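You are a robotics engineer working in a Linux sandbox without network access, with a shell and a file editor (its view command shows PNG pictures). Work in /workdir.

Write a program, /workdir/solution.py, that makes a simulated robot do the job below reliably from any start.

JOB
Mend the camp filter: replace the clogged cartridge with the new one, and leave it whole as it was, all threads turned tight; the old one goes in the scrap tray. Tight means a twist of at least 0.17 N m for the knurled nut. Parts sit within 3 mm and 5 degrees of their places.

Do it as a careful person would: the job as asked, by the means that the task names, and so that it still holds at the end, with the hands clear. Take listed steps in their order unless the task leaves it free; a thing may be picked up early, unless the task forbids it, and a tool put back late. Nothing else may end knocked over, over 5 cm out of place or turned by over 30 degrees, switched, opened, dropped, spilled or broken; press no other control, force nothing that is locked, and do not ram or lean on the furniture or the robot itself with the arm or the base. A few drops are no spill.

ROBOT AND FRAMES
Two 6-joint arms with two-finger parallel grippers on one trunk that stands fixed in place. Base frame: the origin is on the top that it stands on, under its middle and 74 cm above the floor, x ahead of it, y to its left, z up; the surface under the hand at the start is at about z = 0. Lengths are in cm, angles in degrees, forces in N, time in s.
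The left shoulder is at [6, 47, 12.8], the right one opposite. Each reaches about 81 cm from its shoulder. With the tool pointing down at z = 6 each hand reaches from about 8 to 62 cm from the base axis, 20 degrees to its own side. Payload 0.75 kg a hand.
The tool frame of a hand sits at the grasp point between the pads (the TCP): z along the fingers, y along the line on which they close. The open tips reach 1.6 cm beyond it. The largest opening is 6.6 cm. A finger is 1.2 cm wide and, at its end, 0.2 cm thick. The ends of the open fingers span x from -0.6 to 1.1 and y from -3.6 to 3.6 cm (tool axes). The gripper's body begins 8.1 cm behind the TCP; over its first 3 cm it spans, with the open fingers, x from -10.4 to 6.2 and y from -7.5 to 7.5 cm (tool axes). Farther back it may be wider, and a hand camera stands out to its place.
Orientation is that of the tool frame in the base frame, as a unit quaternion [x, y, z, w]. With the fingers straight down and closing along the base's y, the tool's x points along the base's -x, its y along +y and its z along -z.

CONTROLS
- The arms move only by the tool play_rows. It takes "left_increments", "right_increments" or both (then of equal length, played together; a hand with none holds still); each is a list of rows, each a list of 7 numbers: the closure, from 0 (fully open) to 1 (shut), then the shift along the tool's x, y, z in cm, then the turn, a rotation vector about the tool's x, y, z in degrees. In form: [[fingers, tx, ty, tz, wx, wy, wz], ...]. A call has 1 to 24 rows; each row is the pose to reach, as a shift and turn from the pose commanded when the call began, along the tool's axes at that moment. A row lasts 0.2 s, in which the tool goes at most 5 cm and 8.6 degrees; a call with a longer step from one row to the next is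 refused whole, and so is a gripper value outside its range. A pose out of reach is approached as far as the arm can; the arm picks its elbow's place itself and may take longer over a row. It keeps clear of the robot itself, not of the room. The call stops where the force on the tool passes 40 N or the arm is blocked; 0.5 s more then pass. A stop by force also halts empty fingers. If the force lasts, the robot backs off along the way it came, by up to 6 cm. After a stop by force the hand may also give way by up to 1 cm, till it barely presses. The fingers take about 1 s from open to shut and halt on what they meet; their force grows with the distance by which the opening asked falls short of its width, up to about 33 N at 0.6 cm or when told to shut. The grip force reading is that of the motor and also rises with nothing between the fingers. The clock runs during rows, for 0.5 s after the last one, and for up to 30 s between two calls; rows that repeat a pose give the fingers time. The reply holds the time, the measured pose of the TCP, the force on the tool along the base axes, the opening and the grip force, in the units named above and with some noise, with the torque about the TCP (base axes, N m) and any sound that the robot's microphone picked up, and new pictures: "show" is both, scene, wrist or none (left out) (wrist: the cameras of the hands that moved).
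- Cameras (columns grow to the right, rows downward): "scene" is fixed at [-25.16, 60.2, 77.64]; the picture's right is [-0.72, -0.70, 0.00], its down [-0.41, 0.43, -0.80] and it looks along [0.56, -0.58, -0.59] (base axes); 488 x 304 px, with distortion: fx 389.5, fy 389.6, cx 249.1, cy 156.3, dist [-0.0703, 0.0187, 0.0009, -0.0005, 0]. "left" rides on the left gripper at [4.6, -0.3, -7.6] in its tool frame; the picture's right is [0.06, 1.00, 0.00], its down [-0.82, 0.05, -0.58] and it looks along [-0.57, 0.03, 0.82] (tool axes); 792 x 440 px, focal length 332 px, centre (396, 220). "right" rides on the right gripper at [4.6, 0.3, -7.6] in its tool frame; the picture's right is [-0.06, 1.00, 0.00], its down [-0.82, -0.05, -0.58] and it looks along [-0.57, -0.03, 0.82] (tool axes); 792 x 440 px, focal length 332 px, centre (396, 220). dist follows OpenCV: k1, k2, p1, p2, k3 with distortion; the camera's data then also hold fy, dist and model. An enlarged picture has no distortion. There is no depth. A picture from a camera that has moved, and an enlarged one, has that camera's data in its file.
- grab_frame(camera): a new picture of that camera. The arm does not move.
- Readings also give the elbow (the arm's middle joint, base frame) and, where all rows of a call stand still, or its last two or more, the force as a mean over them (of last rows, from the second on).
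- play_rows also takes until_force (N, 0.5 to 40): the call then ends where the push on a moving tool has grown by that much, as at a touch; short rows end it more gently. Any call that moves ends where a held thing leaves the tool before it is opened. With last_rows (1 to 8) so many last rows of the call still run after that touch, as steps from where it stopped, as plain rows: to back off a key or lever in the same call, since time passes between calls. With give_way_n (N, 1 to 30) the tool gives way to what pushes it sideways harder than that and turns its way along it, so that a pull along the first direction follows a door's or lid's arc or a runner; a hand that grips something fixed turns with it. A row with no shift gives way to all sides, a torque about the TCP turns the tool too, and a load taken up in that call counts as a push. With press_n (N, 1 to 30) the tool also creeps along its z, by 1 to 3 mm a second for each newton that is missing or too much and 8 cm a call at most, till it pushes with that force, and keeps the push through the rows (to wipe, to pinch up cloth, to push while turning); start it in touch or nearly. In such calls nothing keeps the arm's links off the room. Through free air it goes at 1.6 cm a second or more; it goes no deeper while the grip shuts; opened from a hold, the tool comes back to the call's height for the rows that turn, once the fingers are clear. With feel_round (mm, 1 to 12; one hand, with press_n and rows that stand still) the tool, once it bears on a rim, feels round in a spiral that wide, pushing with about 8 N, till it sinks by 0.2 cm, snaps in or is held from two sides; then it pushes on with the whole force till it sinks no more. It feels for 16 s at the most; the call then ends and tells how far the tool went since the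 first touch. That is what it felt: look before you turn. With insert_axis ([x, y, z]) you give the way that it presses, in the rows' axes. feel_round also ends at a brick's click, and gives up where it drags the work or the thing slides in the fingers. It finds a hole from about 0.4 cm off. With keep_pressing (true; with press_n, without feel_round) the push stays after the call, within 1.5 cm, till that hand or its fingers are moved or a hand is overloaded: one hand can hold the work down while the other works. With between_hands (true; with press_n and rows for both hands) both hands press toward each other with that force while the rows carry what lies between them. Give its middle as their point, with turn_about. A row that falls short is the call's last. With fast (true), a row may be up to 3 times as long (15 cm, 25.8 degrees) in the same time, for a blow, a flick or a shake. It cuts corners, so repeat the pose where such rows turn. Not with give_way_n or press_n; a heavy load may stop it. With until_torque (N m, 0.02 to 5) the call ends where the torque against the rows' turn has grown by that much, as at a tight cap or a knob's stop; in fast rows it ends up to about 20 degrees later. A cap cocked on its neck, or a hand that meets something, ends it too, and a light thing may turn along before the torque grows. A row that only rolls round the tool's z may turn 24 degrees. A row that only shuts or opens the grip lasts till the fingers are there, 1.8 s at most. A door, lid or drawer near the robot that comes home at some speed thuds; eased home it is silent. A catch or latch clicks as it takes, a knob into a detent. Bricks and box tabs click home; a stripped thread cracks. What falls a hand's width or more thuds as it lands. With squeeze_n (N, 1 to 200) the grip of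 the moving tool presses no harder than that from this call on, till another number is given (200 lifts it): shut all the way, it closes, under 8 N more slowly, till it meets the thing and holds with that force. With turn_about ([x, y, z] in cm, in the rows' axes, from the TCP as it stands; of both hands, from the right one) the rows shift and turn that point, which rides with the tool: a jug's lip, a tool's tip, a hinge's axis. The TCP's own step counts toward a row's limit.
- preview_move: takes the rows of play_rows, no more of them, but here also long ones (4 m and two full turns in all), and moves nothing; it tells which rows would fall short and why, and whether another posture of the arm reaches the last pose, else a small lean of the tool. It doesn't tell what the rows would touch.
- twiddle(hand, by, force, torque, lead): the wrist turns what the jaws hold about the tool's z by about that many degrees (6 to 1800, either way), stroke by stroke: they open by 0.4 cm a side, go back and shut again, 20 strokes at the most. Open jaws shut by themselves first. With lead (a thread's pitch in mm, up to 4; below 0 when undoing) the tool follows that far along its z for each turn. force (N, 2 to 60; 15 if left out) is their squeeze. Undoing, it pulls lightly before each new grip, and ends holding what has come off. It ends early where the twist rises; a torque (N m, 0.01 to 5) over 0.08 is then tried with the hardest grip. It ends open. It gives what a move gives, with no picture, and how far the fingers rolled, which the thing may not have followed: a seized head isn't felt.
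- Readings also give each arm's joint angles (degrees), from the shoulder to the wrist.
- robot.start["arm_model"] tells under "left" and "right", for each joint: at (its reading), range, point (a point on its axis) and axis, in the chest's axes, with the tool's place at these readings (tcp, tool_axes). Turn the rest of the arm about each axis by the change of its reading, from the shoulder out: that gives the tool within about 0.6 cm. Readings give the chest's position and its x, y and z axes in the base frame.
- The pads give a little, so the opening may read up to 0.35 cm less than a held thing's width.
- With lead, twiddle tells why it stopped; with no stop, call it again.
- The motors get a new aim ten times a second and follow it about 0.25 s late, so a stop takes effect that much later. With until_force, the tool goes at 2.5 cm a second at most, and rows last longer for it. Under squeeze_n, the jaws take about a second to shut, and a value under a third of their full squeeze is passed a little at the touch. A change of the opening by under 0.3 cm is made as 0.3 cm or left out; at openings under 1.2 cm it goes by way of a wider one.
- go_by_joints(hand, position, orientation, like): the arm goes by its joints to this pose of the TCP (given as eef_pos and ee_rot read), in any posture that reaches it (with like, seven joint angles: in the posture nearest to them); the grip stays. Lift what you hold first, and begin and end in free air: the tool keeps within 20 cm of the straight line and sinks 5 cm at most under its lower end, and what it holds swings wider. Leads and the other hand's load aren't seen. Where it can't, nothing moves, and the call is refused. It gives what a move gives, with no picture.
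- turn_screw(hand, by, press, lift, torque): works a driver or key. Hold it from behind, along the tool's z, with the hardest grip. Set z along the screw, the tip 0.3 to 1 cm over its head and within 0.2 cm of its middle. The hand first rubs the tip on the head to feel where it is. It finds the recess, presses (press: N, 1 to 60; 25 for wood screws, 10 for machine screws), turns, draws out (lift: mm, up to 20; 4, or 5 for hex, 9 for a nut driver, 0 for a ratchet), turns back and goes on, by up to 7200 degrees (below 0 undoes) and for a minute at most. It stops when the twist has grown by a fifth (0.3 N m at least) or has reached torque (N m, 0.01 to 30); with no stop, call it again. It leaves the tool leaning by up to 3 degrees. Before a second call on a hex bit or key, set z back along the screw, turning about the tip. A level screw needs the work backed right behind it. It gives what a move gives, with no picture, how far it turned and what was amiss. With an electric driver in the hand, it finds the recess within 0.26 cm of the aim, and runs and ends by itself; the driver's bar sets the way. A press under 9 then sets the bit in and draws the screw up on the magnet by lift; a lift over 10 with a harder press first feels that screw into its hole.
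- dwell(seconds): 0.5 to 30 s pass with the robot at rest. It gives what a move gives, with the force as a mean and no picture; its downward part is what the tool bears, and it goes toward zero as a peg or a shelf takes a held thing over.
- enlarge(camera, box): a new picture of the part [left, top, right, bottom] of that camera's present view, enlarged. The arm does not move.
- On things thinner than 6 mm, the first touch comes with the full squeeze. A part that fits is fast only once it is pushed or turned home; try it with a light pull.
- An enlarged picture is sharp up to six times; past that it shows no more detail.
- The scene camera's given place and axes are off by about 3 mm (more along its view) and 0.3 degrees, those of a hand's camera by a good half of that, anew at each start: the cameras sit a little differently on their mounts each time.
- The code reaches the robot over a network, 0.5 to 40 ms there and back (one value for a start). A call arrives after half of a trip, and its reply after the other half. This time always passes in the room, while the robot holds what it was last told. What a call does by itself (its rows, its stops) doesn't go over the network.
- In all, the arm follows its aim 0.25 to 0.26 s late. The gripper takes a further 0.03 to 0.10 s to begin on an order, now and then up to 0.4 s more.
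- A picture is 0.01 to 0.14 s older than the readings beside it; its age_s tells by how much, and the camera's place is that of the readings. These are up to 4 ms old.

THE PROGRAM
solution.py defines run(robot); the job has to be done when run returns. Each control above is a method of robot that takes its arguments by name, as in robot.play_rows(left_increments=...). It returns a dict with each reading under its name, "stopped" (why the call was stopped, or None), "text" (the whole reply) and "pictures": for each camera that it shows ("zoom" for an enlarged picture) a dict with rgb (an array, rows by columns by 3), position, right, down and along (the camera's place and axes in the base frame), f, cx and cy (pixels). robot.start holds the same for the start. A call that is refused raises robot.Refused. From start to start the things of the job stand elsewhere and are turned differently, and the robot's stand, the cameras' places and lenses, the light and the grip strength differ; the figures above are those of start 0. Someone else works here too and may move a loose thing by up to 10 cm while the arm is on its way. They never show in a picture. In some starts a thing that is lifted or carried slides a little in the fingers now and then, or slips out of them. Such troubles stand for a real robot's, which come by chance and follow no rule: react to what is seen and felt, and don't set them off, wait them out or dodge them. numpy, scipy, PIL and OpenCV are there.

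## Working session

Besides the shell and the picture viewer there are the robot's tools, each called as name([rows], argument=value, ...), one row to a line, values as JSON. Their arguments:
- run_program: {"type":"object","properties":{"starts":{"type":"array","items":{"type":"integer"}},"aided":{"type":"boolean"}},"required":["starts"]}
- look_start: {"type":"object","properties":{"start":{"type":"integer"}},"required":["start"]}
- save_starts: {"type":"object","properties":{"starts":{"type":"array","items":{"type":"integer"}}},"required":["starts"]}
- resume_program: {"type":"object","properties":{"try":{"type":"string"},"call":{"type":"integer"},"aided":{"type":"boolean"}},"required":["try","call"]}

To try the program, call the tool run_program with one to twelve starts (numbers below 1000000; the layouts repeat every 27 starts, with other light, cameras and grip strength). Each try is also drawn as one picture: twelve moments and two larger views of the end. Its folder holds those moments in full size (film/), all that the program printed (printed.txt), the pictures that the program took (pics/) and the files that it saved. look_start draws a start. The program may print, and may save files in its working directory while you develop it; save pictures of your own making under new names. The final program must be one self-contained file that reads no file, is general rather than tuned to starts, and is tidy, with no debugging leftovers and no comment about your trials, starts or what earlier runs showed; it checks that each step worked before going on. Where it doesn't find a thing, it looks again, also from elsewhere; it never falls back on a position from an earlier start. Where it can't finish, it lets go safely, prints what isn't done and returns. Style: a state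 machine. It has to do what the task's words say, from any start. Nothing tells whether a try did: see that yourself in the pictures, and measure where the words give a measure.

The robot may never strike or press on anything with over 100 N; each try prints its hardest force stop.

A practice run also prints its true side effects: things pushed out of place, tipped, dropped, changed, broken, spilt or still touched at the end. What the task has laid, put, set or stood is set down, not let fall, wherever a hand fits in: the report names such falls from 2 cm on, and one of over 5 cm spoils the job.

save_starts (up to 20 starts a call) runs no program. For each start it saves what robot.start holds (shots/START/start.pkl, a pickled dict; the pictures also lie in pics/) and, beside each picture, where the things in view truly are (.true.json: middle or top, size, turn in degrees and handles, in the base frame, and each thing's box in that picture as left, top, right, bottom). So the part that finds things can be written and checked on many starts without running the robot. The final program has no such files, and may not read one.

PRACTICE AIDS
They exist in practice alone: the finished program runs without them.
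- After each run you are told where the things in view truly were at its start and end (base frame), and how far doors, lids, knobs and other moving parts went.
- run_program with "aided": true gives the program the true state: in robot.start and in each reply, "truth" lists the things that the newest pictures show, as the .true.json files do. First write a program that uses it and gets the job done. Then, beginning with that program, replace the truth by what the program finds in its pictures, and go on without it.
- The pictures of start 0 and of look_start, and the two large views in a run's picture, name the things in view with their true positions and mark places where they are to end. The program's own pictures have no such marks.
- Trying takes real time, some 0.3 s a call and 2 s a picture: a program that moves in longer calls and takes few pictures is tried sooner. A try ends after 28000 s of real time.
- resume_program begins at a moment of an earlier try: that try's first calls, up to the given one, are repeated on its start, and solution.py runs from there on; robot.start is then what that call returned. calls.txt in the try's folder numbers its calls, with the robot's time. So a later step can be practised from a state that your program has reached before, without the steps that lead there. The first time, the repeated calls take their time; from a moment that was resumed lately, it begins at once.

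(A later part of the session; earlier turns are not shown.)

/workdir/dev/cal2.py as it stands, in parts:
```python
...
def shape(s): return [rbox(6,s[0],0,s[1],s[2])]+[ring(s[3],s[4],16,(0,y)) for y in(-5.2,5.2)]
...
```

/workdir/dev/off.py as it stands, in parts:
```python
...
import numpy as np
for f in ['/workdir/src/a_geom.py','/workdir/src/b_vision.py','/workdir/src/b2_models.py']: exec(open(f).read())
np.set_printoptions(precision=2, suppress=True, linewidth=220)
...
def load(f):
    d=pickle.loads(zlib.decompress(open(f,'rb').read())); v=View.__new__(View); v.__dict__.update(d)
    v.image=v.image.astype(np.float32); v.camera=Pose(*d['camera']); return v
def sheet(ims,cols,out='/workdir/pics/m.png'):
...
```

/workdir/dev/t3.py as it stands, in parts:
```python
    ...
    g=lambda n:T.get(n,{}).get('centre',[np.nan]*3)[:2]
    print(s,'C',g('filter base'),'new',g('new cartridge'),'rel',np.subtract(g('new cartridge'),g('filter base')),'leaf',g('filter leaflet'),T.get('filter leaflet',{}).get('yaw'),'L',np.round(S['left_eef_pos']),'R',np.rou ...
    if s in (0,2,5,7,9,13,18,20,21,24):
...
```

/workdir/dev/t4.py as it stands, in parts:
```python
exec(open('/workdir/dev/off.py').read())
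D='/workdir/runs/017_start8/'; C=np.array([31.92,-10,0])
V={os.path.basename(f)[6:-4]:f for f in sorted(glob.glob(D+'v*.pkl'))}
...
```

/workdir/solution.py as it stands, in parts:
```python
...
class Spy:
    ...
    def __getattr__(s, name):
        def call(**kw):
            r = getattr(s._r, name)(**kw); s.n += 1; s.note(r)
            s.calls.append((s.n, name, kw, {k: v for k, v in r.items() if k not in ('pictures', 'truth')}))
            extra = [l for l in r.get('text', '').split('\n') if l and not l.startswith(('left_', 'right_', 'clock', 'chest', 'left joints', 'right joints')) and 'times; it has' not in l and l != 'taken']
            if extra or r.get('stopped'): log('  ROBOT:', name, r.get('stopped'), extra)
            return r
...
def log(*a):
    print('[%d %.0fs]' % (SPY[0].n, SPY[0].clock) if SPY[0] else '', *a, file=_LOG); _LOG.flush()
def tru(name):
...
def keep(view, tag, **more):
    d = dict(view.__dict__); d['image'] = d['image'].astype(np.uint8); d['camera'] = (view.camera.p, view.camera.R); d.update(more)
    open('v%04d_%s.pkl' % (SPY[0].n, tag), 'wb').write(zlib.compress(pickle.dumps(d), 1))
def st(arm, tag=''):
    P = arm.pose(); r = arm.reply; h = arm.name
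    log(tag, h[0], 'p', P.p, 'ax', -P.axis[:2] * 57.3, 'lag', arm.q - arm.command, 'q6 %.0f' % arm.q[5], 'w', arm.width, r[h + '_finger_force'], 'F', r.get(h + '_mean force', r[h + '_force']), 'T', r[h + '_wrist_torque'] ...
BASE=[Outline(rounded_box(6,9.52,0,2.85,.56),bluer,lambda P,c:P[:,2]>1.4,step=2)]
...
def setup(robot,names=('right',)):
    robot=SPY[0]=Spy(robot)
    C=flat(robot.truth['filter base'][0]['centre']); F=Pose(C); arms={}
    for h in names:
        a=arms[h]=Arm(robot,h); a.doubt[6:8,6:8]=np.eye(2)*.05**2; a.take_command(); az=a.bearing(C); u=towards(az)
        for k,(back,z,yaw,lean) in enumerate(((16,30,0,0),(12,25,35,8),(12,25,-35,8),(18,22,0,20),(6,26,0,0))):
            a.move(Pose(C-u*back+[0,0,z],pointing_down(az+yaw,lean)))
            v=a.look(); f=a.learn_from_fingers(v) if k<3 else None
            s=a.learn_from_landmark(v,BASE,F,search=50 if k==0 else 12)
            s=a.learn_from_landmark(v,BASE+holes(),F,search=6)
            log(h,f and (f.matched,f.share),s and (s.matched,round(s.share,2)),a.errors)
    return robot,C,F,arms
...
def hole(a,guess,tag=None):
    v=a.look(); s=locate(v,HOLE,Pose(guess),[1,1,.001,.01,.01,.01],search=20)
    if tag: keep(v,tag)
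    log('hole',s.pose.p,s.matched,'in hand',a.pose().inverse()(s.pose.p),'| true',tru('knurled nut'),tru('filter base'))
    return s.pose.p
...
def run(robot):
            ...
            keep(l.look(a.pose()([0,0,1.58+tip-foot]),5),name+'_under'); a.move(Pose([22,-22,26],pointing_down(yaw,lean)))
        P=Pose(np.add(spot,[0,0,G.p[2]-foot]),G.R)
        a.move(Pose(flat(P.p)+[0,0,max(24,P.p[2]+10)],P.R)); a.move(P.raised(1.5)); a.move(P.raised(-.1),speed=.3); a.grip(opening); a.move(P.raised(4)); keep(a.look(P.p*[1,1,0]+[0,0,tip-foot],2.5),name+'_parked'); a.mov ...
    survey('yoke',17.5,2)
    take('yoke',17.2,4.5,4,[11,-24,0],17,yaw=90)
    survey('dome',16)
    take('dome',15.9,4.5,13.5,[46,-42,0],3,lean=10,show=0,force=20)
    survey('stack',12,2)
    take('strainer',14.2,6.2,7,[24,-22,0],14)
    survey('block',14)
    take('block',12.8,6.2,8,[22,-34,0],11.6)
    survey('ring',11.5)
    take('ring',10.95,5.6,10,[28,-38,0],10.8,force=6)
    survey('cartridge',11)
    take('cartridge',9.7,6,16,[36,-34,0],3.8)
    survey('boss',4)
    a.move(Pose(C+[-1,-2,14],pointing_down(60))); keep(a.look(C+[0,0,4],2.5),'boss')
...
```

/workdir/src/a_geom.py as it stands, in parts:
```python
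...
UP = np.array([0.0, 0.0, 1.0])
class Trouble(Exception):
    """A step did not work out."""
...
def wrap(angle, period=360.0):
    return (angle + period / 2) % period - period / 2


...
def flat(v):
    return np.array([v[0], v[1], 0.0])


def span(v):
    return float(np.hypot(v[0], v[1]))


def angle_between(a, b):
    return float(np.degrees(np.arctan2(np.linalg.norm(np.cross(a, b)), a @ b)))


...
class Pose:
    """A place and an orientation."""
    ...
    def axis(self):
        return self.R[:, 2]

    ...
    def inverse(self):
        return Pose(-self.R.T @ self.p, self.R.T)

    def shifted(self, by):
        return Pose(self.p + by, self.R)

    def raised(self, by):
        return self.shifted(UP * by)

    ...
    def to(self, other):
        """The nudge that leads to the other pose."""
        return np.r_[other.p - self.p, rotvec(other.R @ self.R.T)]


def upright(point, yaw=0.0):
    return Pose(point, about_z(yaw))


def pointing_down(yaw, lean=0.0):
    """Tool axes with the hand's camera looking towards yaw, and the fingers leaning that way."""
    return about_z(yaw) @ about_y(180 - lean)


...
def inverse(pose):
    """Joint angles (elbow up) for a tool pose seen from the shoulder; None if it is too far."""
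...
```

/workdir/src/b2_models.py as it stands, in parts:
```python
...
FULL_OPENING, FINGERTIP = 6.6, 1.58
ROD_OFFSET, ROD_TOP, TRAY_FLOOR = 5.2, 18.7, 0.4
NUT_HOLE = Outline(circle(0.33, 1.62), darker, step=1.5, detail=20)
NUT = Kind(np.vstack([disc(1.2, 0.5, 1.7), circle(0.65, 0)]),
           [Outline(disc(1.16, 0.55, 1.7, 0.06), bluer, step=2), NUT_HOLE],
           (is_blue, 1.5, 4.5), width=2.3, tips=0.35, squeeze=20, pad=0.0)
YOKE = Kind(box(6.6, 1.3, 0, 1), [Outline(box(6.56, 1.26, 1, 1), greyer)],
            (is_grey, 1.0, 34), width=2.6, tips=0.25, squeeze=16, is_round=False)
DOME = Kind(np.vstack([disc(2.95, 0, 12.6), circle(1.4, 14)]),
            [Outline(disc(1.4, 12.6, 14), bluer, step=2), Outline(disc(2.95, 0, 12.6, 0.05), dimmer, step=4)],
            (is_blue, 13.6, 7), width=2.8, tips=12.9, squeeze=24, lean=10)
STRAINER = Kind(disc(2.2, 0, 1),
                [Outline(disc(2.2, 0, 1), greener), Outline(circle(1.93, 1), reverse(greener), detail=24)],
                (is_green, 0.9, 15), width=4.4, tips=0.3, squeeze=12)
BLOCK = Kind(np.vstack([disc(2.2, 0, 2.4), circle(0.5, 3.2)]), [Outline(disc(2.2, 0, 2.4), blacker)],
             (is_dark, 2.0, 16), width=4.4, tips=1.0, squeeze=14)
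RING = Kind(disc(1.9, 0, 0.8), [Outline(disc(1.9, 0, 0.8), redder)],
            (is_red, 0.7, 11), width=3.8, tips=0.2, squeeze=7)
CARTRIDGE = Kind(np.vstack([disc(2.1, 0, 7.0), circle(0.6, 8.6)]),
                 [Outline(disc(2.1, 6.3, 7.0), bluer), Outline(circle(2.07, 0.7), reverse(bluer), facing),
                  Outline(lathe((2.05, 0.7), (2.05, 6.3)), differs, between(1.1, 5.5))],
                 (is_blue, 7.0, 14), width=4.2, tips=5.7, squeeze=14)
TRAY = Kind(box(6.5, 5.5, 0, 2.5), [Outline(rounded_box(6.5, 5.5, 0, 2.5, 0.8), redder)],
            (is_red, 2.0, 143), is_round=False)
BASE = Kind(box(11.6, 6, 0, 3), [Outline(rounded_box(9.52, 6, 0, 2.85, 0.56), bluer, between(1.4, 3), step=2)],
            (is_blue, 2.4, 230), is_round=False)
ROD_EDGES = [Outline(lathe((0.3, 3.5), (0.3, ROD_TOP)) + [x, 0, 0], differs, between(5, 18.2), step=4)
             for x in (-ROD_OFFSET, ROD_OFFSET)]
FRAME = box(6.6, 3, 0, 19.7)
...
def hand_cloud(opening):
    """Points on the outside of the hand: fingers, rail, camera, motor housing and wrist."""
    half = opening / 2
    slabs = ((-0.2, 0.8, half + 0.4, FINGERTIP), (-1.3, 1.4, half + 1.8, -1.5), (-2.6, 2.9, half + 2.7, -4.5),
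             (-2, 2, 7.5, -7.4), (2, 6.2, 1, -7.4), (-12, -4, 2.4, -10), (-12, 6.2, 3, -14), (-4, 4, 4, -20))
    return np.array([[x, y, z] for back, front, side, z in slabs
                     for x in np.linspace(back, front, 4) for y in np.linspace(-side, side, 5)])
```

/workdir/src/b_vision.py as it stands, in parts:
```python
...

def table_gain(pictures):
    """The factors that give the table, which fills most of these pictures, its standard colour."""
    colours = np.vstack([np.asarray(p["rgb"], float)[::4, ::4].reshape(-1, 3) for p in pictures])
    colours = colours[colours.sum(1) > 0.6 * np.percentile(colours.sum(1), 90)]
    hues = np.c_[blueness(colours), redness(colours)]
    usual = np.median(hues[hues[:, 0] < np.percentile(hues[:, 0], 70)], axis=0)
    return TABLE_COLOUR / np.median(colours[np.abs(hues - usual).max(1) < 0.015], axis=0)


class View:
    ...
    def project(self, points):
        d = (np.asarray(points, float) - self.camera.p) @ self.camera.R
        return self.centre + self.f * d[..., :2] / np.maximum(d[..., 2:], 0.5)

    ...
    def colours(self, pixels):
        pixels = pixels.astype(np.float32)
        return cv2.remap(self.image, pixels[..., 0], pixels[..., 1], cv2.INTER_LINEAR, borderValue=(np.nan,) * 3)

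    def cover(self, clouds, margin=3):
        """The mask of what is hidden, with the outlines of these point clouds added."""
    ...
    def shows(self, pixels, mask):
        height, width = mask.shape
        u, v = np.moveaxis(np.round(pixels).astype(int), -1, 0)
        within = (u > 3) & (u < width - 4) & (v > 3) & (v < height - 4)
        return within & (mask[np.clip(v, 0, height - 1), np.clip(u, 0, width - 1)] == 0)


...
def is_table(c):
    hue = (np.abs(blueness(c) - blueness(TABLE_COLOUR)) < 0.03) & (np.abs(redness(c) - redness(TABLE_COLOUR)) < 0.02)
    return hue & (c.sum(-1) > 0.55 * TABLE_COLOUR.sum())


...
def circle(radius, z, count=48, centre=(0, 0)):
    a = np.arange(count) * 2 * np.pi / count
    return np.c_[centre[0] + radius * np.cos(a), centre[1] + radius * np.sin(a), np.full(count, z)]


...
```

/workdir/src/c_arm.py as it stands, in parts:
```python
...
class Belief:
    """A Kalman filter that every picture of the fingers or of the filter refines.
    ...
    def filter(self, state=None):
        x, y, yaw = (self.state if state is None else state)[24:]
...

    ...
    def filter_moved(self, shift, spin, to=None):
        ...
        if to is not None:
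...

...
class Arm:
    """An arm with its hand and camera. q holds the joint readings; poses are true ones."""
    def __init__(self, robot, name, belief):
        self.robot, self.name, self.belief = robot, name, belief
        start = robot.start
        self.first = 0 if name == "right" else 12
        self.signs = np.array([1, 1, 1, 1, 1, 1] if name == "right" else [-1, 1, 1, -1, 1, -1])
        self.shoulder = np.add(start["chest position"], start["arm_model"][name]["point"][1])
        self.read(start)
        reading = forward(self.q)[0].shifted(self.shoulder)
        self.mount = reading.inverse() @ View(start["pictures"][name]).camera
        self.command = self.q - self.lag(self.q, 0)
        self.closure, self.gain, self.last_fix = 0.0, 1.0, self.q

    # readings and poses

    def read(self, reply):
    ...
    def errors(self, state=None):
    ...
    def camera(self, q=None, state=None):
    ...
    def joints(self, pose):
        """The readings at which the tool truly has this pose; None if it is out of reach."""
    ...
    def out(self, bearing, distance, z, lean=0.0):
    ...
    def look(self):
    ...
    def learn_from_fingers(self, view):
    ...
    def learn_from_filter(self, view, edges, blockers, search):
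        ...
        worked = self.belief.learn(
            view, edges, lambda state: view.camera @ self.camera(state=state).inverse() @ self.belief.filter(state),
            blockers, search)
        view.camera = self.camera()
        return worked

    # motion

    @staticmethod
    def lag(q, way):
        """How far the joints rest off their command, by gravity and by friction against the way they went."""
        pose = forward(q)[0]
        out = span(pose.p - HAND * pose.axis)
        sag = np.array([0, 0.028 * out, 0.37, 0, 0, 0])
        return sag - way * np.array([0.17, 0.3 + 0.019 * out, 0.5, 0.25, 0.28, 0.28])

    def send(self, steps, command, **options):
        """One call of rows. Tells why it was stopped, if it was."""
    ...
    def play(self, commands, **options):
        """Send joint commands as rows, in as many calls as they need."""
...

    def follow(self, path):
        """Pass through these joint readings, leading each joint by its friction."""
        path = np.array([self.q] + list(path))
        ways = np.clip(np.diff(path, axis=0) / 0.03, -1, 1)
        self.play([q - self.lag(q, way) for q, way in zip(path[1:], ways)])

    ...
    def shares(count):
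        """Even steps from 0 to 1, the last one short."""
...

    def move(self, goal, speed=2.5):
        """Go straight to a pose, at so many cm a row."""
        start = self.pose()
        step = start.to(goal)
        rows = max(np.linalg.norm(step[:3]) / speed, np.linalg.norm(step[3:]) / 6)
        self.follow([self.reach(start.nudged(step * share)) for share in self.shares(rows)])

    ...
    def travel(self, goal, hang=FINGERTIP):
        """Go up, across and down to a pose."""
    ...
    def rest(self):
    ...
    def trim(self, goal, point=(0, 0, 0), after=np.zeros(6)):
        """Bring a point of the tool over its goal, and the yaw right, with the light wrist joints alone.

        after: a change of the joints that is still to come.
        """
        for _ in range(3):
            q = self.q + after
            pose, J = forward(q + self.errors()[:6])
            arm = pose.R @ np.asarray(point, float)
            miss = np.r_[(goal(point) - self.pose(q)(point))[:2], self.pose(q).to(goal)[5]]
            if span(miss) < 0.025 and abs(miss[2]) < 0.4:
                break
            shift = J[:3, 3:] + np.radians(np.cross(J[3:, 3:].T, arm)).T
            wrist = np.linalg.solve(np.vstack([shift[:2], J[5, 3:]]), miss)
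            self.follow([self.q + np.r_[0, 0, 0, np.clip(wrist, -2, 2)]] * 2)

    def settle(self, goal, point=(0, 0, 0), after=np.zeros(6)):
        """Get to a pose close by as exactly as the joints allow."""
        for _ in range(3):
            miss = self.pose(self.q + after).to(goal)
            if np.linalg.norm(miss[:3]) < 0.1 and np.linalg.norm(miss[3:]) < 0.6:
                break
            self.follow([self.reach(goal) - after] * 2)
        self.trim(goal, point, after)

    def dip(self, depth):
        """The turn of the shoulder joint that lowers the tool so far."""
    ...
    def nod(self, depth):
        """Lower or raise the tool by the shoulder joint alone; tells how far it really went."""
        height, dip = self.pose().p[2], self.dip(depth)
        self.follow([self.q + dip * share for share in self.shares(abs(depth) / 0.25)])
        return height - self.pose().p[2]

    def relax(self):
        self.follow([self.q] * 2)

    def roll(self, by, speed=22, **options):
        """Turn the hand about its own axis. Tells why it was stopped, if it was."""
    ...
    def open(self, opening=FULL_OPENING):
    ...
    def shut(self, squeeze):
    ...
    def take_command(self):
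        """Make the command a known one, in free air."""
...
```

```bash
cd /workdir; python3 - <<'E'
s=open('src/c_arm.py').read()
s=s.replace('''        self.closure, self.gain, self.last_fix = 0.0, 1.0, self.q
''','''        self.closure, self.gain, self.last_fix = 0.0, 1.0, self.q
        self.shortfall = np.zeros((2, 6))
''')
old=s[s.index('    def follow(self, path):'):s.index('    @staticmethod\n    def shares')]
s=s.replace(old,'''    def follow(self, path, free=True):
        """Pass through these joint readings, leading each joint by its friction.

        In free air, how far each joint falls short on either way is kept for the next move.
        """
        path = np.array([self.q] + list(path))
        ways = np.clip(np.diff(path, axis=0) / 0.03, -1, 1)
        self.play([q - self.lag(q, way) + (self.shortfall * [1 - way, 1 + way]).sum(0) / 2
                   for q, way in zip(path[1:], ways)])
        if free:
            self.shortfall += np.clip(0.7 * (path[-1] - self.q), -0.3, 0.3) * [ways[-1] == -1, ways[-1] == 1]
            self.shortfall = np.clip(self.shortfall, -0.6, 0.6)

''')
s=s.replace('''    def move(self, goal, speed=2.5):''','''    def move(self, goal, speed=2.5, free=True):''')
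s=s.replace('''for share in self.shares(rows)])''','''for share in self.shares(rows)], free)''')
s=s.replace('''self.follow([self.q + np.r_[0, 0, 0, np.clip(wrist, -2, 2)]] * 2)''','''self.follow([self.q + np.r_[0, 0, 0, np.clip(wrist, -2, 2)]])''')
s=s.replace('''self.follow([self.reach(goal) - after] * 2)''','''self.follow([self.reach(goal) - after])''')
s=s.replace('''self.shares(abs(depth) / 0.25)])''','''self.shares(abs(depth) / 0.25)], free=False)''')
s=s.replace('''        self.follow([self.q] * 2)''','''        self.follow([self.q])''')
open('src/c_arm.py','w').write(s)
E
cat > src/d_room.py <<'E'


# ---------------------------------------------------------------- free space over the table

CELLS = np.stack(np.meshgrid(np.arange(-10.0, 75), np.arange(-75.0, 75), [0.0], indexing="ij"), -1)[:, :, 0]
TALL = 26.9


def footprint(cloud, margin=0):
    mask = np.zeros(CELLS.shape[:2], np.uint8)
    hull = cv2.convexHull(np.round((cloud - CELLS[0, 0])[:, 1::-1]).astype(np.int32))
    cv2.fillConvexPoly(mask, hull, 1)
    return cv2.dilate(mask, np.ones((2 * margin + 1,) * 2, np.uint8)) > 0


def chart(views, known):
    """Heights over the table, apart from the known things: 0 where it was seen bare, tall where something hid it."""
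    bare = hidden = np.zeros(CELLS.shape[:2], bool)
    for view in views:
        pixels = view.project(CELLS)
        shown = view.shows(pixels, view.cover(known, 6)) & (view.depth(CELLS) > 5)
        shown &= np.linalg.norm(CELLS - view.camera.p, axis=-1) < 2 * view.camera.p[2]
        table = is_table(np.mean([view.colours(pixels + shift) for shift in 1.5 * circle(1, 0, 6)[:, :2]], 0))
        bare, hidden = bare | (shown & table), hidden | (shown & ~table)
    near_known = np.any([footprint(cloud, 3) for cloud in known], 0)
    block = np.ones((3, 3), np.uint8)
    bare = cv2.morphologyEx((bare | near_known).astype(np.uint8), cv2.MORPH_OPEN, block)
    bare = cv2.morphologyEx(bare, cv2.MORPH_CLOSE, block) > 0
    return np.where(bare, 0, np.where(hidden, TALL, 0.5))


class Room:
    """Tells how far points are, sideways, from anything that stands as high as they."""

    def __init__(self, heights, things):
        for cloud in things:
            heights = np.maximum(heights, footprint(cloud) * min(cloud[:, 2].max(), TALL))
        self.gaps = np.array([cv2.distanceTransform((heights <= z).astype(np.uint8), cv2.DIST_L2, 5) for z in range(28)])

    def gap(self, points):
        index = np.round(np.atleast_2d(points) - CELLS[0, 0] - 1.5 * UP).astype(int)
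        x, y, z = np.clip(index, 0, [CELLS.shape[0] - 1, CELLS.shape[1] - 1, 27]).T
        return min(float(self.gaps[z, x, y].min()), 50) - 0.5

    def approach(self, arm, kind, point, yaws=None, leans=None):
        """The best way to hold a thing that stands at a point: (free space round the hand, yaw, lean)."""
        bearing, cloud = arm.bearing(point), hand_cloud(kind.opening)
        best, best_score = (-np.inf, bearing, kind.lean), -np.inf
        for lean in leans or [kind.lean]:
            for yaw in yaws or bearing + np.array([0, 20, -20, 40, -40, 65, -65, 90, -90]):
                hand = upright(point, yaw) @ kind.grasp(lean)
                if arm.joints(hand.raised(3)) is not None and arm.joints(hand) is not None:
                    gap = min(self.gap(hand(cloud)), 3.5)
                    score = gap - 0.01 * abs(wrap(yaw - bearing)) - 0.02 * lean
                    if score > best_score:
                        best, best_score = (gap, yaw, lean), score
                    if gap == 3.5:
                        break
        return best
E
cat > src/e_work.py <<'E'


# ---------------------------------------------------------------- seeing and handling the things

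FILTER, TABLE = "filter", "table"
STANDING = np.array([0.8, 0.8, 0.15, 0.05, 0.05, 6])
STROKE, PITCH, THREAD = 300, 0.1, 0.6
HOVER = 0.35
NUDGES = np.vstack([np.zeros((2, 3)), circle(0.16, 0, 4), circle(0.26, 0, 6)])


class Part:
    """A thing of the job. It is on the filter, on the table or in an arm's hand, and has its local pose there.

    seat: its place on the filter; gates: how high over that it meets what it has to go over.
    """

    def __init__(self, name, kind, seat=(0, 0, 0), gates=(), on=FILTER):
        self.name, self.kind, self.seat, self.gates = name, kind, np.array(seat, float), gates
        self.on, self.local = on, Pose(seat) if on == FILTER else None


class Bench:
    """The two arms, the things, and what can be done with them."""

    def __init__(self, robot):
        self.belief = Belief()
        self.arm, self.helper = Arm(robot, "right", self.belief), Arm(robot, "left", self.belief)
        self.old = Part("clogged cartridge", CARTRIDGE, (0, 0, 3.8), [1.4])
        self.new = Part("new cartridge", CARTRIDGE, (0, 0, 3.8), [1.4], on=TABLE)
        self.tray = Part("scrap tray", TRAY, on=TABLE)
        self.yoke = Part("yoke", YOKE, (0, 0, 17), [1.7])
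        self.stack = [Part("seal ring", RING, (0, 0, 10.8), [1.6]), Part("carbon block", BLOCK, (0, 0, 11.6), [0.8]),
                      Part("strainer", STRAINER, (0, 0, 14), [0.8]), Part("dome", DOME, (0, 0, 3), [12, 0.8]), self.yoke]
        self.nuts = [Part("near nut", NUT, (-ROD_OFFSET, 0, 18), [0.75]), Part("far nut", NUT, (ROD_OFFSET, 0, 18), [0.75])]
        self.parts = [self.tray, self.old, self.new] + self.stack + self.nuts
        self.heights = np.zeros(CELLS.shape[:2])

    # where things are

    def frame(self, on):
        return self.belief.filter() if on == FILTER else Pose() if on == TABLE else on.pose()

    def pose(self, part):
        return self.frame(part.on) @ part.local

    def note(self, part, on, pose):
        part.on, part.local = on, self.frame(on).inverse() @ pose

    def cloud(self, part):
        return self.pose(part)(part.kind.body)

    def others(self, *but):
        return [part for part in self.parts if part not in but and part.local is not None]

    def held(self, arm):
        return next((part for part in self.parts if part.on is arm), None)

    def hang(self, arm):
        """How far the hand and its load reach under the TCP."""
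        part = self.held(arm)
        return max(arm.pose().p[2] - self.cloud(part)[:, 2].min(), FINGERTIP) if part else FINGERTIP

    def clouds(self, *but):
        """All that stands on the table."""
        loose = [self.cloud(part) for part in self.others(*but) if part.on == TABLE]
        return loose + [self.belief.filter()(cloud) for cloud in (BASE.body, FRAME)]

    def room(self, *but, extra=()):
        return Room(self.heights, self.clouds(*but) + list(extra))

    # looking

    def in_front(self, view, part):
        def depth(thing):
            return view.depth(self.pose(thing)(thing.kind.height * UP))
        return [self.cloud(other) for other in self.others(part) if depth(other) < depth(part) - 0.5]

    def sees_filter(self, arm, view, search=14):
        nuts = [nut for nut in self.nuts if nut.on == FILTER]
        edges = BASE.edges + ROD_EDGES + [NUT_HOLE.shifted(nut.local.p) for nut in nuts]
        blockers = [self.cloud(part) for part in self.others(self.tray, *nuts)]
        return arm.learn_from_filter(view, edges, blockers, search)

    def look_at_filter(self, arm):
        view = arm.look()
        if not self.sees_filter(arm, view):
            self.belief.filter_moved(1.5, 6)
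            if not self.sees_filter(arm, view, search=60):
                raise Trouble("the filter is not where it was")
        return view

    def sees(self, view, part, spread=STANDING, search=16):
        """Refine a thing's pose from a picture, if it is there."""
        spread = np.multiply(spread, [1, 1, 1, 1, 1, 0.01 if part.kind.is_round else 1])
        sight = locate(view, part.kind.edges, self.pose(part), spread, self.in_front(view, part), search)
        if sight.sure:
            self.note(part, part.on, sight.pose)
        return sight.sure

    def spot(self, views, part):
        """Search these pictures for a thing that stands somewhere on the table."""
        kind, sights = part.kind, []
        colour, z, area = kind.patch
        for view in views:
            blockers = self.clouds(part)
            for guess, size, _ in view.patches(colour, z, blockers):
                if 0.45 * area < size < 2.2 * area:
                    spread = [1, 1, 0.15, 0.05, 0.05, 0.05 if kind.is_round else 8]
                    sights.append(locate(view, kind.edges, guess, spread, search=14))
        sights = [sight for sight in sights if sight.sure and sight.share > 0.6]
        if sights:
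            self.note(part, TABLE, max(sights, key=lambda sight: sight.share * sight.matched ** 0.25).pose)
        return bool(sights)

    def lookouts(self, arm, point=None):
        """Poses from which to look for a thing: first those round the point, then all over the arm's side."""
        if point is not None:
            bearing, distance = arm.bearing(point), arm.distance(point)
            for aside, back in ((0, 5), (0, 15), (15, 10), (-15, 10)):
                near = np.clip(distance - back, 22, 46)
                yield arm.out(bearing + aside, near, 24, np.clip(2 * (distance - back - near), -10, 30))
        inward = -np.sign(arm.shoulder[1])
        for bearing, lean in ((0, 0), (0, 22), (35, 22), (35, 0), (68, 0), (68, 25)):
            yield arm.out(inward * bearing, 27, 30, lean)

    def find(self, arm, part):
        """Look for a thing on the table, from one place after the other."""
        point = None if part.local is None else self.pose(part).p
        for lookout in self.lookouts(arm, point):
            arm.travel(lookout, self.hang(arm))
            view = arm.look()
            if part.local is not None and self.sees(view, part) or self.spot([view], part):
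                return
        raise Trouble(f"the {part.name} is nowhere to be seen")

    def inspect(self, arm, part, view):
        """Measure how a part lies in the fingers."""
        before = part.local
        if not self.sees(view, part, [0.4, 0.4, 0.4, 3, 3, 3]):
            raise Trouble(f"the {part.name} is not seen in the hand")
        if angle_between(before.axis, part.local.axis) < np.clip(20 / part.kind.height, 1.5, 4):
            part.local = before
            self.sees(view, part, [0.4, 0.4, 0.4, 0.03, 0.03, 3])

    # taking and putting

    def work_yaw(self, part):
        """The hand's yaw on the filter: along the yoke for that, else such that it stays clear of the rods."""
        pose = self.belief.filter()
        aside = 30 * np.sign(wrap(self.arm.bearing(pose.p) - pose.yaw))
        return pose.yaw + aside * part.kind.is_round

    def close_on(self, arm, part, yaw, lean=None):
        """Come down on a part, looking on the way, and shut the fingers on it."""
        kind = part.kind

        def grasp():
            pose = self.pose(part)
            return upright(pose.p, yaw if kind.is_round else yaw + wrap(pose.yaw - yaw, 180)) @ kind.grasp(lean)

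        arm.open(kind.opening)
        arm.travel(grasp().raised(min(kind.height - kind.tips, 1.5) + 1))
        for _ in range(2):
            view = self.look_at_filter(arm) if part.on == FILTER else arm.look()
            if not self.sees(view, part):
                raise Trouble(f"the {part.name} is not under the hand")
            arm.move(grasp().raised(max(arm.pose().p[2] - grasp().p[2] - 3, 0)), speed=0.6)
        arm.settle(grasp())
        arm.shut(kind.squeeze)
        if not -0.5 < arm.width - kind.width < 0.25:
            raise Trouble(f"the fingers did not close well on the {part.name}")
        return grasp() @ kind.grasp(lean).inverse()

    def take(self, arm, part, leans=None):
        """Pick a part up from the filter or the table."""
        if part.on == FILTER:
            yaw, lean, guided = self.work_yaw(part), None, part.gates[0] + 0.5
        else:
            self.find(arm, part)
            pose, guided = self.pose(part), 1.0
            yaws = None if part.kind.is_round else [pose.yaw, pose.yaw + 180]
            gap, yaw, lean = self.room(part).approach(arm, part.kind, pose.p, yaws, leans)
            if gap < 0:
                raise Trouble(f"there is no room for the hand at the {part.name}")
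        was_on_filter = part.on == FILTER
        self.note(part, arm, self.close_on(arm, part, yaw, lean))
        arm.move(arm.pose().raised(guided), speed=0.3 + 0.05 * guided, free=False)
        if was_on_filter:
            self.belief.filter_moved(0.05, 0.2)
        arm.rise(self.hang(arm))

    def touch_down(self, arm):
        """Lower the hand till its load bears on something."""
        for _ in range(8):
            if arm.nod(0.35) < 0.15:
                return arm.relax()
        raise Trouble("nothing was felt under the load")

    def let_go(self, arm, part, on):
        pose = self.pose(part)
        arm.open(part.kind.opening)
        self.note(part, on, upright(pose.p, pose.yaw))
        arm.move(arm.pose().raised(min(part.kind.height - part.kind.tips, 1.5) + 1), speed=0.6)

    def set_down(self, arm, part, point, yaw):
        """Stand a held part on the table or in the tray, and see that it stays there."""
        def goal():
            return upright(point, yaw) @ part.local.inverse()

        arm.travel(goal().raised(3.5), self.hang(arm))
        self.inspect(arm, part, arm.look())
        arm.move(goal().raised(0.3), speed=0.8)
        self.touch_down(arm)
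        self.let_go(arm, part, TABLE)
        part.local.p[2] = point[2]
        if not self.sees(arm.look(), part):
            raise Trouble(f"the {part.name} did not stay where it was put")

    def free_spot(self, arm, part, extra=()):
        """A place to put a part down, roomy and not far from the filter: (point, yaw)."""
        room, kind, middle = self.room(part, extra=extra), part.kind, self.belief.filter().p
        spots = [flat(arm.out(bearing, distance, 0).p) for bearing in range(-80, 81, 4) for distance in range(26, 45, 2)]

        def merit(point):
            outline = upright(point, arm.bearing(point))(kind.body) * [1, 1, 0]
            return min(room.gap(outline), 7 + 0.4 * kind.height) - 0.06 * span(point - middle)

        for point in sorted(spots, key=merit, reverse=True)[:60]:
            yaws = None if kind.is_round else [arm.bearing(point)]
            gap, yaw, _ = room.approach(arm, kind, point, yaws)
            if gap > 2.5 and room.gap(np.linspace(point, middle, 12) + 23 * UP) > 5:
                return point, yaw
        raise Trouble(f"there is no room to put the {part.name} down")

    def park(self, arm, part, extra=()):
        self.set_down(arm, part, *self.free_spot(arm, part, extra))

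    def seat(self, part, yaw):
        """Where a part is to sit; the small ones go on the spigot of the one below, wherever that has settled."""
        point = part.seat.copy()
        below = {self.stack[0]: self.new, self.stack[1]: self.new, self.stack[2]: self.stack[1]}.get(part)
        if below:
            point[:2] = np.clip(below.local.p[:2], -0.2, 0.2)
        return upright(self.belief.filter()(point), yaw if part.kind.is_round else self.belief.filter().yaw)

    def line_up(self, part, yaw, gate, nudge):
        """Hold a part just over what it has to go on to, so that a dip of the arm takes it there."""
        arm = self.arm

        def goal():
            return self.seat(part, yaw).shifted(gate * UP + nudge) @ part.local.inverse()

        arm.move(goal().raised(HOVER + 0.3), speed=1)
        self.inspect(arm, part, self.look_at_filter(arm))
        arm.follow([arm.reach(goal()) - arm.dip(HOVER)])
        arm.settle(goal(), part.local.p, arm.dip(HOVER))

    def hold_over(self, part, yaw):
        arm = self.arm
        arm.rise(self.hang(arm))
        self.inspect(arm, part, arm.look())
        arm.travel(self.seat(part, yaw).raised(part.gates[0] + 2) @ part.local.inverse(), self.hang(arm))
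        self.inspect(arm, part, self.look_at_filter(arm))

    def fit(self, part):
        """Put a held part in its place on the filter."""
        arm, yaw = self.arm, self.work_yaw(part)
        self.hold_over(part, yaw)
        for gate in part.gates:
            for nudge in NUDGES:
                self.line_up(part, yaw, gate, nudge)
                if arm.nod(HOVER + 0.2) > HOVER - 0.05 and arm.nod(0.4) > 0.22:
                    break
                arm.nod(-HOVER - 0.3)
                self.belief.filter_moved(0.05, 0.2)
            else:
                raise Trouble(f"the {part.name} would not go on")
        left = self.pose(part).p[2] - part.seat[2]
        if left > 0.4:
            arm.move(arm.pose().raised(0.2 - left), speed=0.4, free=False)
        self.touch_down(arm)
        self.belief.filter_moved(0.05, 0.2)
        self.inspect(arm, part, self.look_at_filter(arm))
        if not self.sits(part):
            raise Trouble(f"the {part.name} did not go all the way down")
        self.let_go(arm, part, FILTER)
        if not self.sees(self.look_at_filter(arm), part) or not self.sits(part):
            raise Trouble(f"the {part.name} does not sit right")

    def sits(self, part):
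        pose = self.belief.filter().inverse() @ self.pose(part)
        return span(pose.p - part.seat) < 0.45 and abs(pose.p[2] - part.seat[2]) < 0.4

    # the nuts

    def nut_grasp(self, nut, roll):
        point = self.pose(nut).p
        return upright(point, self.arm.bearing(point) - roll) @ NUT.grasp()

    def come_to_nut(self, nut, roll):
        arm = self.arm
        arm.open(NUT.opening)
        arm.travel(self.nut_grasp(nut, 0).raised(2.2))
        self.look_at_filter(arm)
        arm.move(self.nut_grasp(nut, 0), speed=0.6)
        for angle in (0, -roll, -roll / 2.5, roll / 2.5):
            arm.roll(angle - arm.q[5])
            self.look_at_filter(arm)

    def grip_nut(self, nut, roll, squeeze):
        """Roll the open hand, centre it on the nut and shut it."""
        arm = self.arm
        arm.roll(roll - arm.q[5])
        self.look_at_filter(arm)
        goal = self.nut_grasp(nut, roll)
        arm.settle(goal)
        arm.shut(squeeze)
        if not -0.5 < arm.width - NUT.width < 0.25:
            raise Trouble(f"the fingers did not close well on the {nut.name}")

    def turn_nut(self, nut, by, speed=22):
        before = self.arm.q[5]
        stopped = self.arm.roll(by, speed)
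        rise = nut.local.p[2] - nut.seat[2] - PITCH * (self.arm.q[5] - before) / 360
        nut.local.p[2] = nut.seat[2] + np.clip(rise, 0, THREAD)
        if stopped:
            raise Trouble(f"turning the {nut.name} was stopped: {stopped}")

    def release_nut(self):
        self.arm.relax()
        self.arm.open(NUT.opening)
        self.belief.filter_moved(0.08, 0.4)

    def comes_off(self):
        """A light pull on the nut in the fingers."""
        return self.arm.nod(-0.5) < -0.22

    def unscrew(self, nut):
        arm = self.arm
        self.come_to_nut(nut, STROKE / 2)
        for _ in range(14):
            at_end = nut.local.p[2] > nut.seat[2] + THREAD - 0.03
            self.grip_nut(nut, STROKE / 2, NUT.squeeze)
            self.turn_nut(nut, -STROKE)
            if at_end and self.comes_off():
                nut.on, nut.local = arm, NUT.grasp().inverse()
                arm.move(arm.pose().raised(1), speed=0.4)
                arm.rise(self.hang(arm))
                self.belief.filter_moved(0.08, 0.4)
                return self.inspect(arm, nut, arm.look())
            self.release_nut()
        raise Trouble(f"the {nut.name} does not come off")

    def start_nut(self, nut):
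        """Set a held nut on its rod and turn it till the thread holds."""
        arm = self.arm
        yaw = arm.bearing(self.seat(nut, 0).p) + STROKE / 2
        self.hold_over(nut, yaw)
        for nudge in NUDGES:
            self.line_up(nut, yaw, nut.gates[0], 0.7 * nudge)
            arm.nod(HOVER + 0.4)
            if arm.roll(STROKE + 15):
                raise Trouble(f"turning the {nut.name} was stopped")
            self.belief.filter_moved(0.08, 0.4)
            arm.relax()
            if not self.comes_off():
                nut.on, nut.local = FILTER, Pose(nut.seat + (THREAD - 0.06) * UP)
                return self.release_nut()
            arm.nod(-0.6)
            arm.roll(-STROKE - 15)
        raise Trouble(f"the {nut.name} does not take the thread")

    def tighten(self, nut, twist):
        """Turn a nut on, in ever smaller steps, till the wrist feels this twist."""
        arm = self.arm
        for _ in range(14):
            far = nut.local.p[2] - nut.seat[2] > 1.8 * PITCH
            self.grip_nut(nut, -STROKE / 2, NUT.squeeze if far else 200)
            reached = False
            while not reached and arm.q[5] < STROKE / 2 - 10:
                self.turn_nut(nut, STROKE if far else 20 if arm.twist < 0.13 else 5)
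                reached = arm.twist >= twist
            self.release_nut()
            if reached:
                nut.local = Pose(nut.seat)
                return
        raise Trouble(f"the {nut.name} does not get tight")
E
cat > src/f_job.py <<'E'


# ---------------------------------------------------------------- the job, as a state machine

WORKING_REACH = 50.5
SNUG, TIGHT = 0.13, 0.32
HELPER_LEANS = [0, 15, 30, 42]


class Job(Bench):
    """Each state does one step and returns the next state."""

    def __init__(self, robot):
        super().__init__(robot)
        self.home = None
        self.done = set()

    def survey(self):
        """Find the filter, calibrate both arms on it, and chart the table."""
        arms, views = (self.helper, self.arm), {}
        for arm in arms:
            arm.take_command()
            arm.open()
            arm.rest()
        for arm in arms:
            arm.gain, views[arm] = 1.0, []
            for lookout in self.lookouts(arm):
                arm.travel(lookout)
                views[arm].append(arm.look())
            arm.gain = table_gain([view.image for view in views[arm]])
            for view in views[arm]:
                view.image *= arm.gain
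            arm.learn_from_fingers(views[arm][-1])
            views[arm] += self.calibrate(arm, views[arm])
            arm.rest()
        for arm in arms:
            for view in views[arm]:
                view.camera = arm.camera(view.q)
        views = views[self.arm] + views[self.helper]
        for part in (self.tray, self.new):
            if not self.spot(views, part):
                raise Trouble(f"the {part.name} is nowhere to be seen")
        self.heights = chart(views, self.clouds())
        self.helper, self.arm = sorted(arms, key=lambda arm: arm.distance(self.pose(self.tray).p))
        pose = self.belief.filter()
        bearing = self.arm.bearing(pose.p)
        self.home = upright(pose.p, bearing + wrap(pose.yaw - bearing, 180))
        self.belief.filter_moved(0, 0, to=self.home)
        return self.make_room

    def base_patch(self, views):
        colour, z, area = BASE.patch
        patches = [patch for view in views for patch in view.patches(colour, z) if 0.35 * area < patch[1] < 1.6 * area]
        if not patches:
            raise Trouble("the filter is nowhere to be seen")
        return min(patches, key=lambda patch: abs(patch[1] - area))[0]

    def calibrate(self, arm, overview):
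        """Look at the filter from several sides."""
        point = self.base_patch(overview).p if self.home is None else self.belief.filter().p
        bearing, distance, views, fixes = arm.bearing(point), arm.distance(point), [], 0
        for back, z, aside, lean in ((15, 29, 0, 0), (11, 25, 35, 8), (11, 25, -35, 8), (20, 23, 0, 20)):
            lookout = arm.out(bearing, min(distance - back, 47), z)
            lean += 1.5 * max(distance - back - 47, 0)
            arm.travel(Pose(lookout.p, pointing_down(bearing + aside, lean)))
            views.append(arm.look())
            arm.learn_from_fingers(views[-1])
            if self.home is None:
                self.home = self.base_patch(views)
                self.belief.filter_moved(3, 6, to=self.home)
            fixes += self.sees_filter(arm, views[-1], search=60 if fixes < 2 else 20)
        if fixes < 3:
            self.home = None
            raise Trouble("the filter could not be measured")
        return views

    def work_place(self):
        """The nearest place along the filter's length at which the upright hand reaches both nuts."""
        for shift in np.arange(0, 25, 0.5):
            place = self.home @ Pose([-shift, 0, 0])
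            if self.arm.distance(place([ROD_OFFSET, 0, 0])) <= WORKING_REACH:
                return place
        raise Trouble("the filter cannot be brought within reach")

    def make_room(self):
        """Move the new cartridge aside if it stands where the filter has to go."""
        arm, new = self.arm, self.new
        track = [np.vstack([pose(cloud) for pose in (self.home, self.work_place())]) for cloud in (BASE.body, FRAME)]
        room, point = self.room(new, extra=track), self.pose(new).p
        if new.on is arm or room.gap(point) < 6.5 or room.approach(arm, CARTRIDGE, point)[0] < 2.5:
            if new.on is not arm:
                self.take(arm, new)
            self.park(arm, new, track)
        return self.draw_near

    def slide(self, place):
        """Draw the filter over the table by its yoke."""
        arm = self.arm
        for _ in range(3):
            pose = self.belief.filter()
            if span(place.p - pose.p) < 1 and abs(wrap(place.yaw - pose.yaw)) < 6:
                return
            ends = [end.raised(self.yoke.seat[2] + 2.5) for end in (pose, place)]
            leans = [lean for lean in range(0, 40, 3) if all(arm.joints(end @ YOKE.grasp(lean)) is not None for end in ends)]
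            if not leans:
                raise Trouble("the filter is out of reach")
            self.close_on(arm, self.yoke, pose.yaw, leans[0])
            grip = arm.pose().inverse() @ self.belief.filter()
            try:
                arm.move(place @ grip.inverse(), speed=0.6, free=False)
            finally:
                self.belief.filter_moved(0.7, 3, to=arm.pose() @ grip)
            arm.relax()
            arm.open(YOKE.opening)
            arm.move(arm.pose().raised(4), speed=1)
            self.view_filter()
        raise Trouble("the filter does not slide to where it should")

    def view_filter(self):
        point = self.belief.filter().p
        self.arm.travel(self.arm.out(self.arm.bearing(point), min(self.arm.distance(point) - 12, 47), 25, 8))
        return self.look_at_filter(self.arm)

    def draw_near(self):
        self.slide(self.work_place())
        return self.take_apart

    def take_apart(self):
        """Take off the topmost part and park it."""
        part = next((part for part in self.nuts + self.stack[::-1] if part.on != TABLE), None)
        if part is None:
            return self.take_out_old
        if part.on == FILTER:
            self.unscrew(part) if part in self.nuts else self.take(self.arm, part)
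        self.park(self.arm, part)
        return self.take_apart

    def tray_leans(self, room):
        point = flat(self.pose(self.tray).p) + TRAY_FLOOR * UP
        return [lean for lean in HELPER_LEANS if room.approach(self.helper, CARTRIDGE, point, leans=[lean])[0] > 0]

    def relay_spot(self):
        """A place on the table that both arms reach: (point, yaw of the working hand)."""
        room, options = self.room(self.old, self.tray), []
        leans = self.tray_leans(room)
        for point in CELLS[::2, ::2].reshape(-1, 3):
            if leans and self.arm.distance(point) < 57 and self.helper.distance(point) < 68 and room.gap(point) > 4.5:
                gap, yaw, _ = room.approach(self.arm, CARTRIDGE, point)
                other_gap, _, lean = room.approach(self.helper, CARTRIDGE, point, leans=leans) if gap > 1 else (0, 0, 0)
                if other_gap > 1:
                    reach = max(self.arm.distance(point), self.helper.distance(point), 50)
                    options.append((gap + other_gap + 0.4 * min(room.gap(point), 8) - 0.04 * lean - 0.1 * reach, point, yaw))
        if not options:
            raise Trouble("there is no place where both arms reach")
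        return max(options, key=lambda option: option[0])[1:]

    def take_out_old(self):
        """Stand the clogged cartridge where the other arm can get it."""
        if self.old.on == FILTER:
            self.take(self.arm, self.old)
        if self.old.on is self.arm:
            self.set_down(self.arm, self.old, *self.relay_spot())
        self.arm.rest()
        return self.scrap_old

    def scrap_old(self):
        helper, old = self.helper, self.old
        if old.on is not helper:
            self.find(helper, self.tray)
            self.take(helper, old, self.tray_leans(self.room(old, self.tray)))
        self.find(helper, self.tray)
        point = flat(self.pose(self.tray).p) + TRAY_FLOOR * UP
        lean = angle_between(old.local.axis, -UP)
        self.set_down(helper, old, point, self.room(old, self.tray).approach(helper, CARTRIDGE, point, leans=[lean])[1])
        self.done.add("scrapped")
        helper.rest()
        return self.put_together

    def put_together(self):
        """Put the next part on."""
        part = next((part for part in [self.new] + self.stack if part.on != FILTER or not self.sits(part)), None)
        if part is None:
            return self.start_nuts
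        if part.on is not self.arm:
            self.take(self.arm, part)
        self.fit(part)
        return self.put_together

    def start_nuts(self):
        """Put the next nut on and run it down."""
        nut = next((nut for nut in self.nuts if nut not in self.done), None)
        if nut is None:
            return self.tighten_nuts
        if nut.on == TABLE:
            self.take(self.arm, nut)
        if nut.on == FILTER:
            self.come_to_nut(nut, -STROKE / 2)
        else:
            self.start_nut(nut)
        self.tighten(nut, SNUG)
        self.done.add(nut)
        return self.start_nuts

    def tighten_nuts(self):
        for nut in self.nuts[::-1] + self.nuts[1:]:
            self.come_to_nut(nut, -STROKE / 2)
            self.tighten(nut, TIGHT)
        self.done.add("tight")
        return self.put_back

    def put_back(self):
        self.slide(self.home)
        self.arm.rest()
        return None

    def run(self):
        state = self.survey
        while state:
            state = self.step(state)

    def step(self, state):
        return state()


def run(robot):
    Job(robot).run()
E
sed -i 's/def table_gain(pictures):/def table_gain(images):/; s/np.asarray(p\["rgb"\], float)\[::4, ::4\].reshape(-1, 3) for p in pictures/image[::4, ::4].reshape(-1, 3) for image in images/' src/b_vision.py
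cat > dev/dbg2.py <<'E'


# ======== development only
import pickle, time, zlib, os, traceback, functools, json
np.set_printoptions(precision=2, suppress=True, linewidth=250)
_LOG = open('log.txt', 'w')
NAMES = {'dome': 'filter dome', 'yoke': 'yoke bar', 'strainer': 'strainer disc', 'near nut': 'knurled nut', 'far nut': 'knurled nut'}
class Spy:
    def __init__(s, robot):
        s._r = robot; s.start = robot.start; s.Refused = robot.Refused; s.n = 0; s.clock = 0; s.truth = {}; s.last = robot.start; s.pics = 0
        s.note(robot.start)
    def note(s, r):
        s.clock = r.get('clock', s.clock)
        if 'right_force' in r: s.last = r
        if 'truth' in r:
            T = {}
            for x in r['truth']: T.setdefault(x['name'], []).append(x)
            s.truth = T
    def __getattr__(s, name):
        def call(**kw):
            try: r = getattr(s._r, name)(**kw)
            except s.Refused as e:
                log('  REFUSED', name, e); raise
            s.n += 1; s.note(r)
            extra = [l for l in r.get('text', '').split('\n') if l and not l.startswith(('left_', 'right_', 'clock', 'chest', 'left joints', 'right joints')) and 'times; it has' not in l and l != 'taken']
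            if extra or r.get('stopped'): log('  ROBOT:', name, r.get('stopped'), extra)
            return r
        return call
SPY = [None]; DEPTH = [0]; JOB = [None]
def log(*a):
    print('[%d %.0fs]' % (SPY[0].n, SPY[0].clock) + ' ' * DEPTH[0], *a, file=_LOG); _LOG.flush()
def true_of(part):
    T = SPY[0].truth.get(NAMES.get(part.name, part.name), [])
    if not T or part.local is None: return ''
    P = JOB[0].pose(part); mid = P(UP * part.kind.height / 2)
    t = min(T, key=lambda x: np.linalg.norm(np.array(x['centre']) - mid))
    s = 'true %s tilt %s err %s' % (t['centre'], t['tilt'], mid - t['centre'])
    if not part.kind.is_round: s += ' yaw err %.1f' % wrap(P.yaw - t['yaw'], 180)
    return s
def true_filter():
    T = SPY[0].truth.get('filter base'); F = JOB[0].belief.filter()
    return 'F %s %.1f' % (F.p[:2], F.yaw) + (' err %s %.1f tilt %s' % (F.p[:2] - T[0]['centre'][:2], wrap(F.yaw - T[0]['yaw'], 180), T[0]['tilt']) if T else '')
def keep(view, tag, **more):
    d = dict(view.__dict__); d['image'] = cv2.imencode('.jpg', np.clip(d['image'], 0, 255).astype(np.uint8), [1, 95])[1]; d['camera'] = (view.camera.p, view.camera.R); d.update(more)
    open('v%04d_%s.pkl' % (view.n, tag.replace(' ', '_')), 'wb').write(zlib.compress(pickle.dumps(d), 1))
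def short(a):
    if isinstance(a, Part): return a.name
    if isinstance(a, Arm): return a.name[0]
    if isinstance(a, Pose): return 'P%s' % a.p
    if isinstance(a, (View, list)): return ''
    if isinstance(a, float): return '%.2f' % a
    return str(a)
def hook(cls, name, before=None, after=None):
    f = getattr(cls, name)
    @functools.wraps(f)
    def g(self, *a, **k):
        if before: log(name, *[short(x) for x in a]); DEPTH[0] += 1
        try: r = f(self, *a, **k)
        finally:
            if before: DEPTH[0] -= 1
        if after: after(self, r, *a, **k)
        return r
    setattr(cls, name, g)
for n in 'take set_down fit unscrew start_nut tighten find slide line_up close_on calibrate'.split(): hook(Job, n, before=True)
_locate = locate; LAST = [None]
def locate(*a, **k):
    LAST[0] = _locate(*a, **k); return LAST[0]
def ms(): return '%d/%.2f' % (LAST[0].matched, LAST[0].share)
def _look(arm, view):
    view.n = SPY[0].n; view.truth = SPY[0].truth; view.hand = (arm.pose().p, arm.pose().R); view.arm = arm.name; view.width = arm.width
    view.parts = {p.name: (str(getattr(p.on, 'name', p.on)), JOB[0].pose(p).p, JOB[0].pose(p).R) for p in JOB[0].parts if p.local is not None}
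    view.filter = JOB[0].belief.state[24:].copy()
    if KEEP: keep(view, arm.name[0])
hook(Arm, 'look', after=_look)
hook(Job, 'sees_filter', after=lambda j, r, arm, view, **k: log('filter', arm.name[0], r, ms(), true_filter(), arm.errors()))
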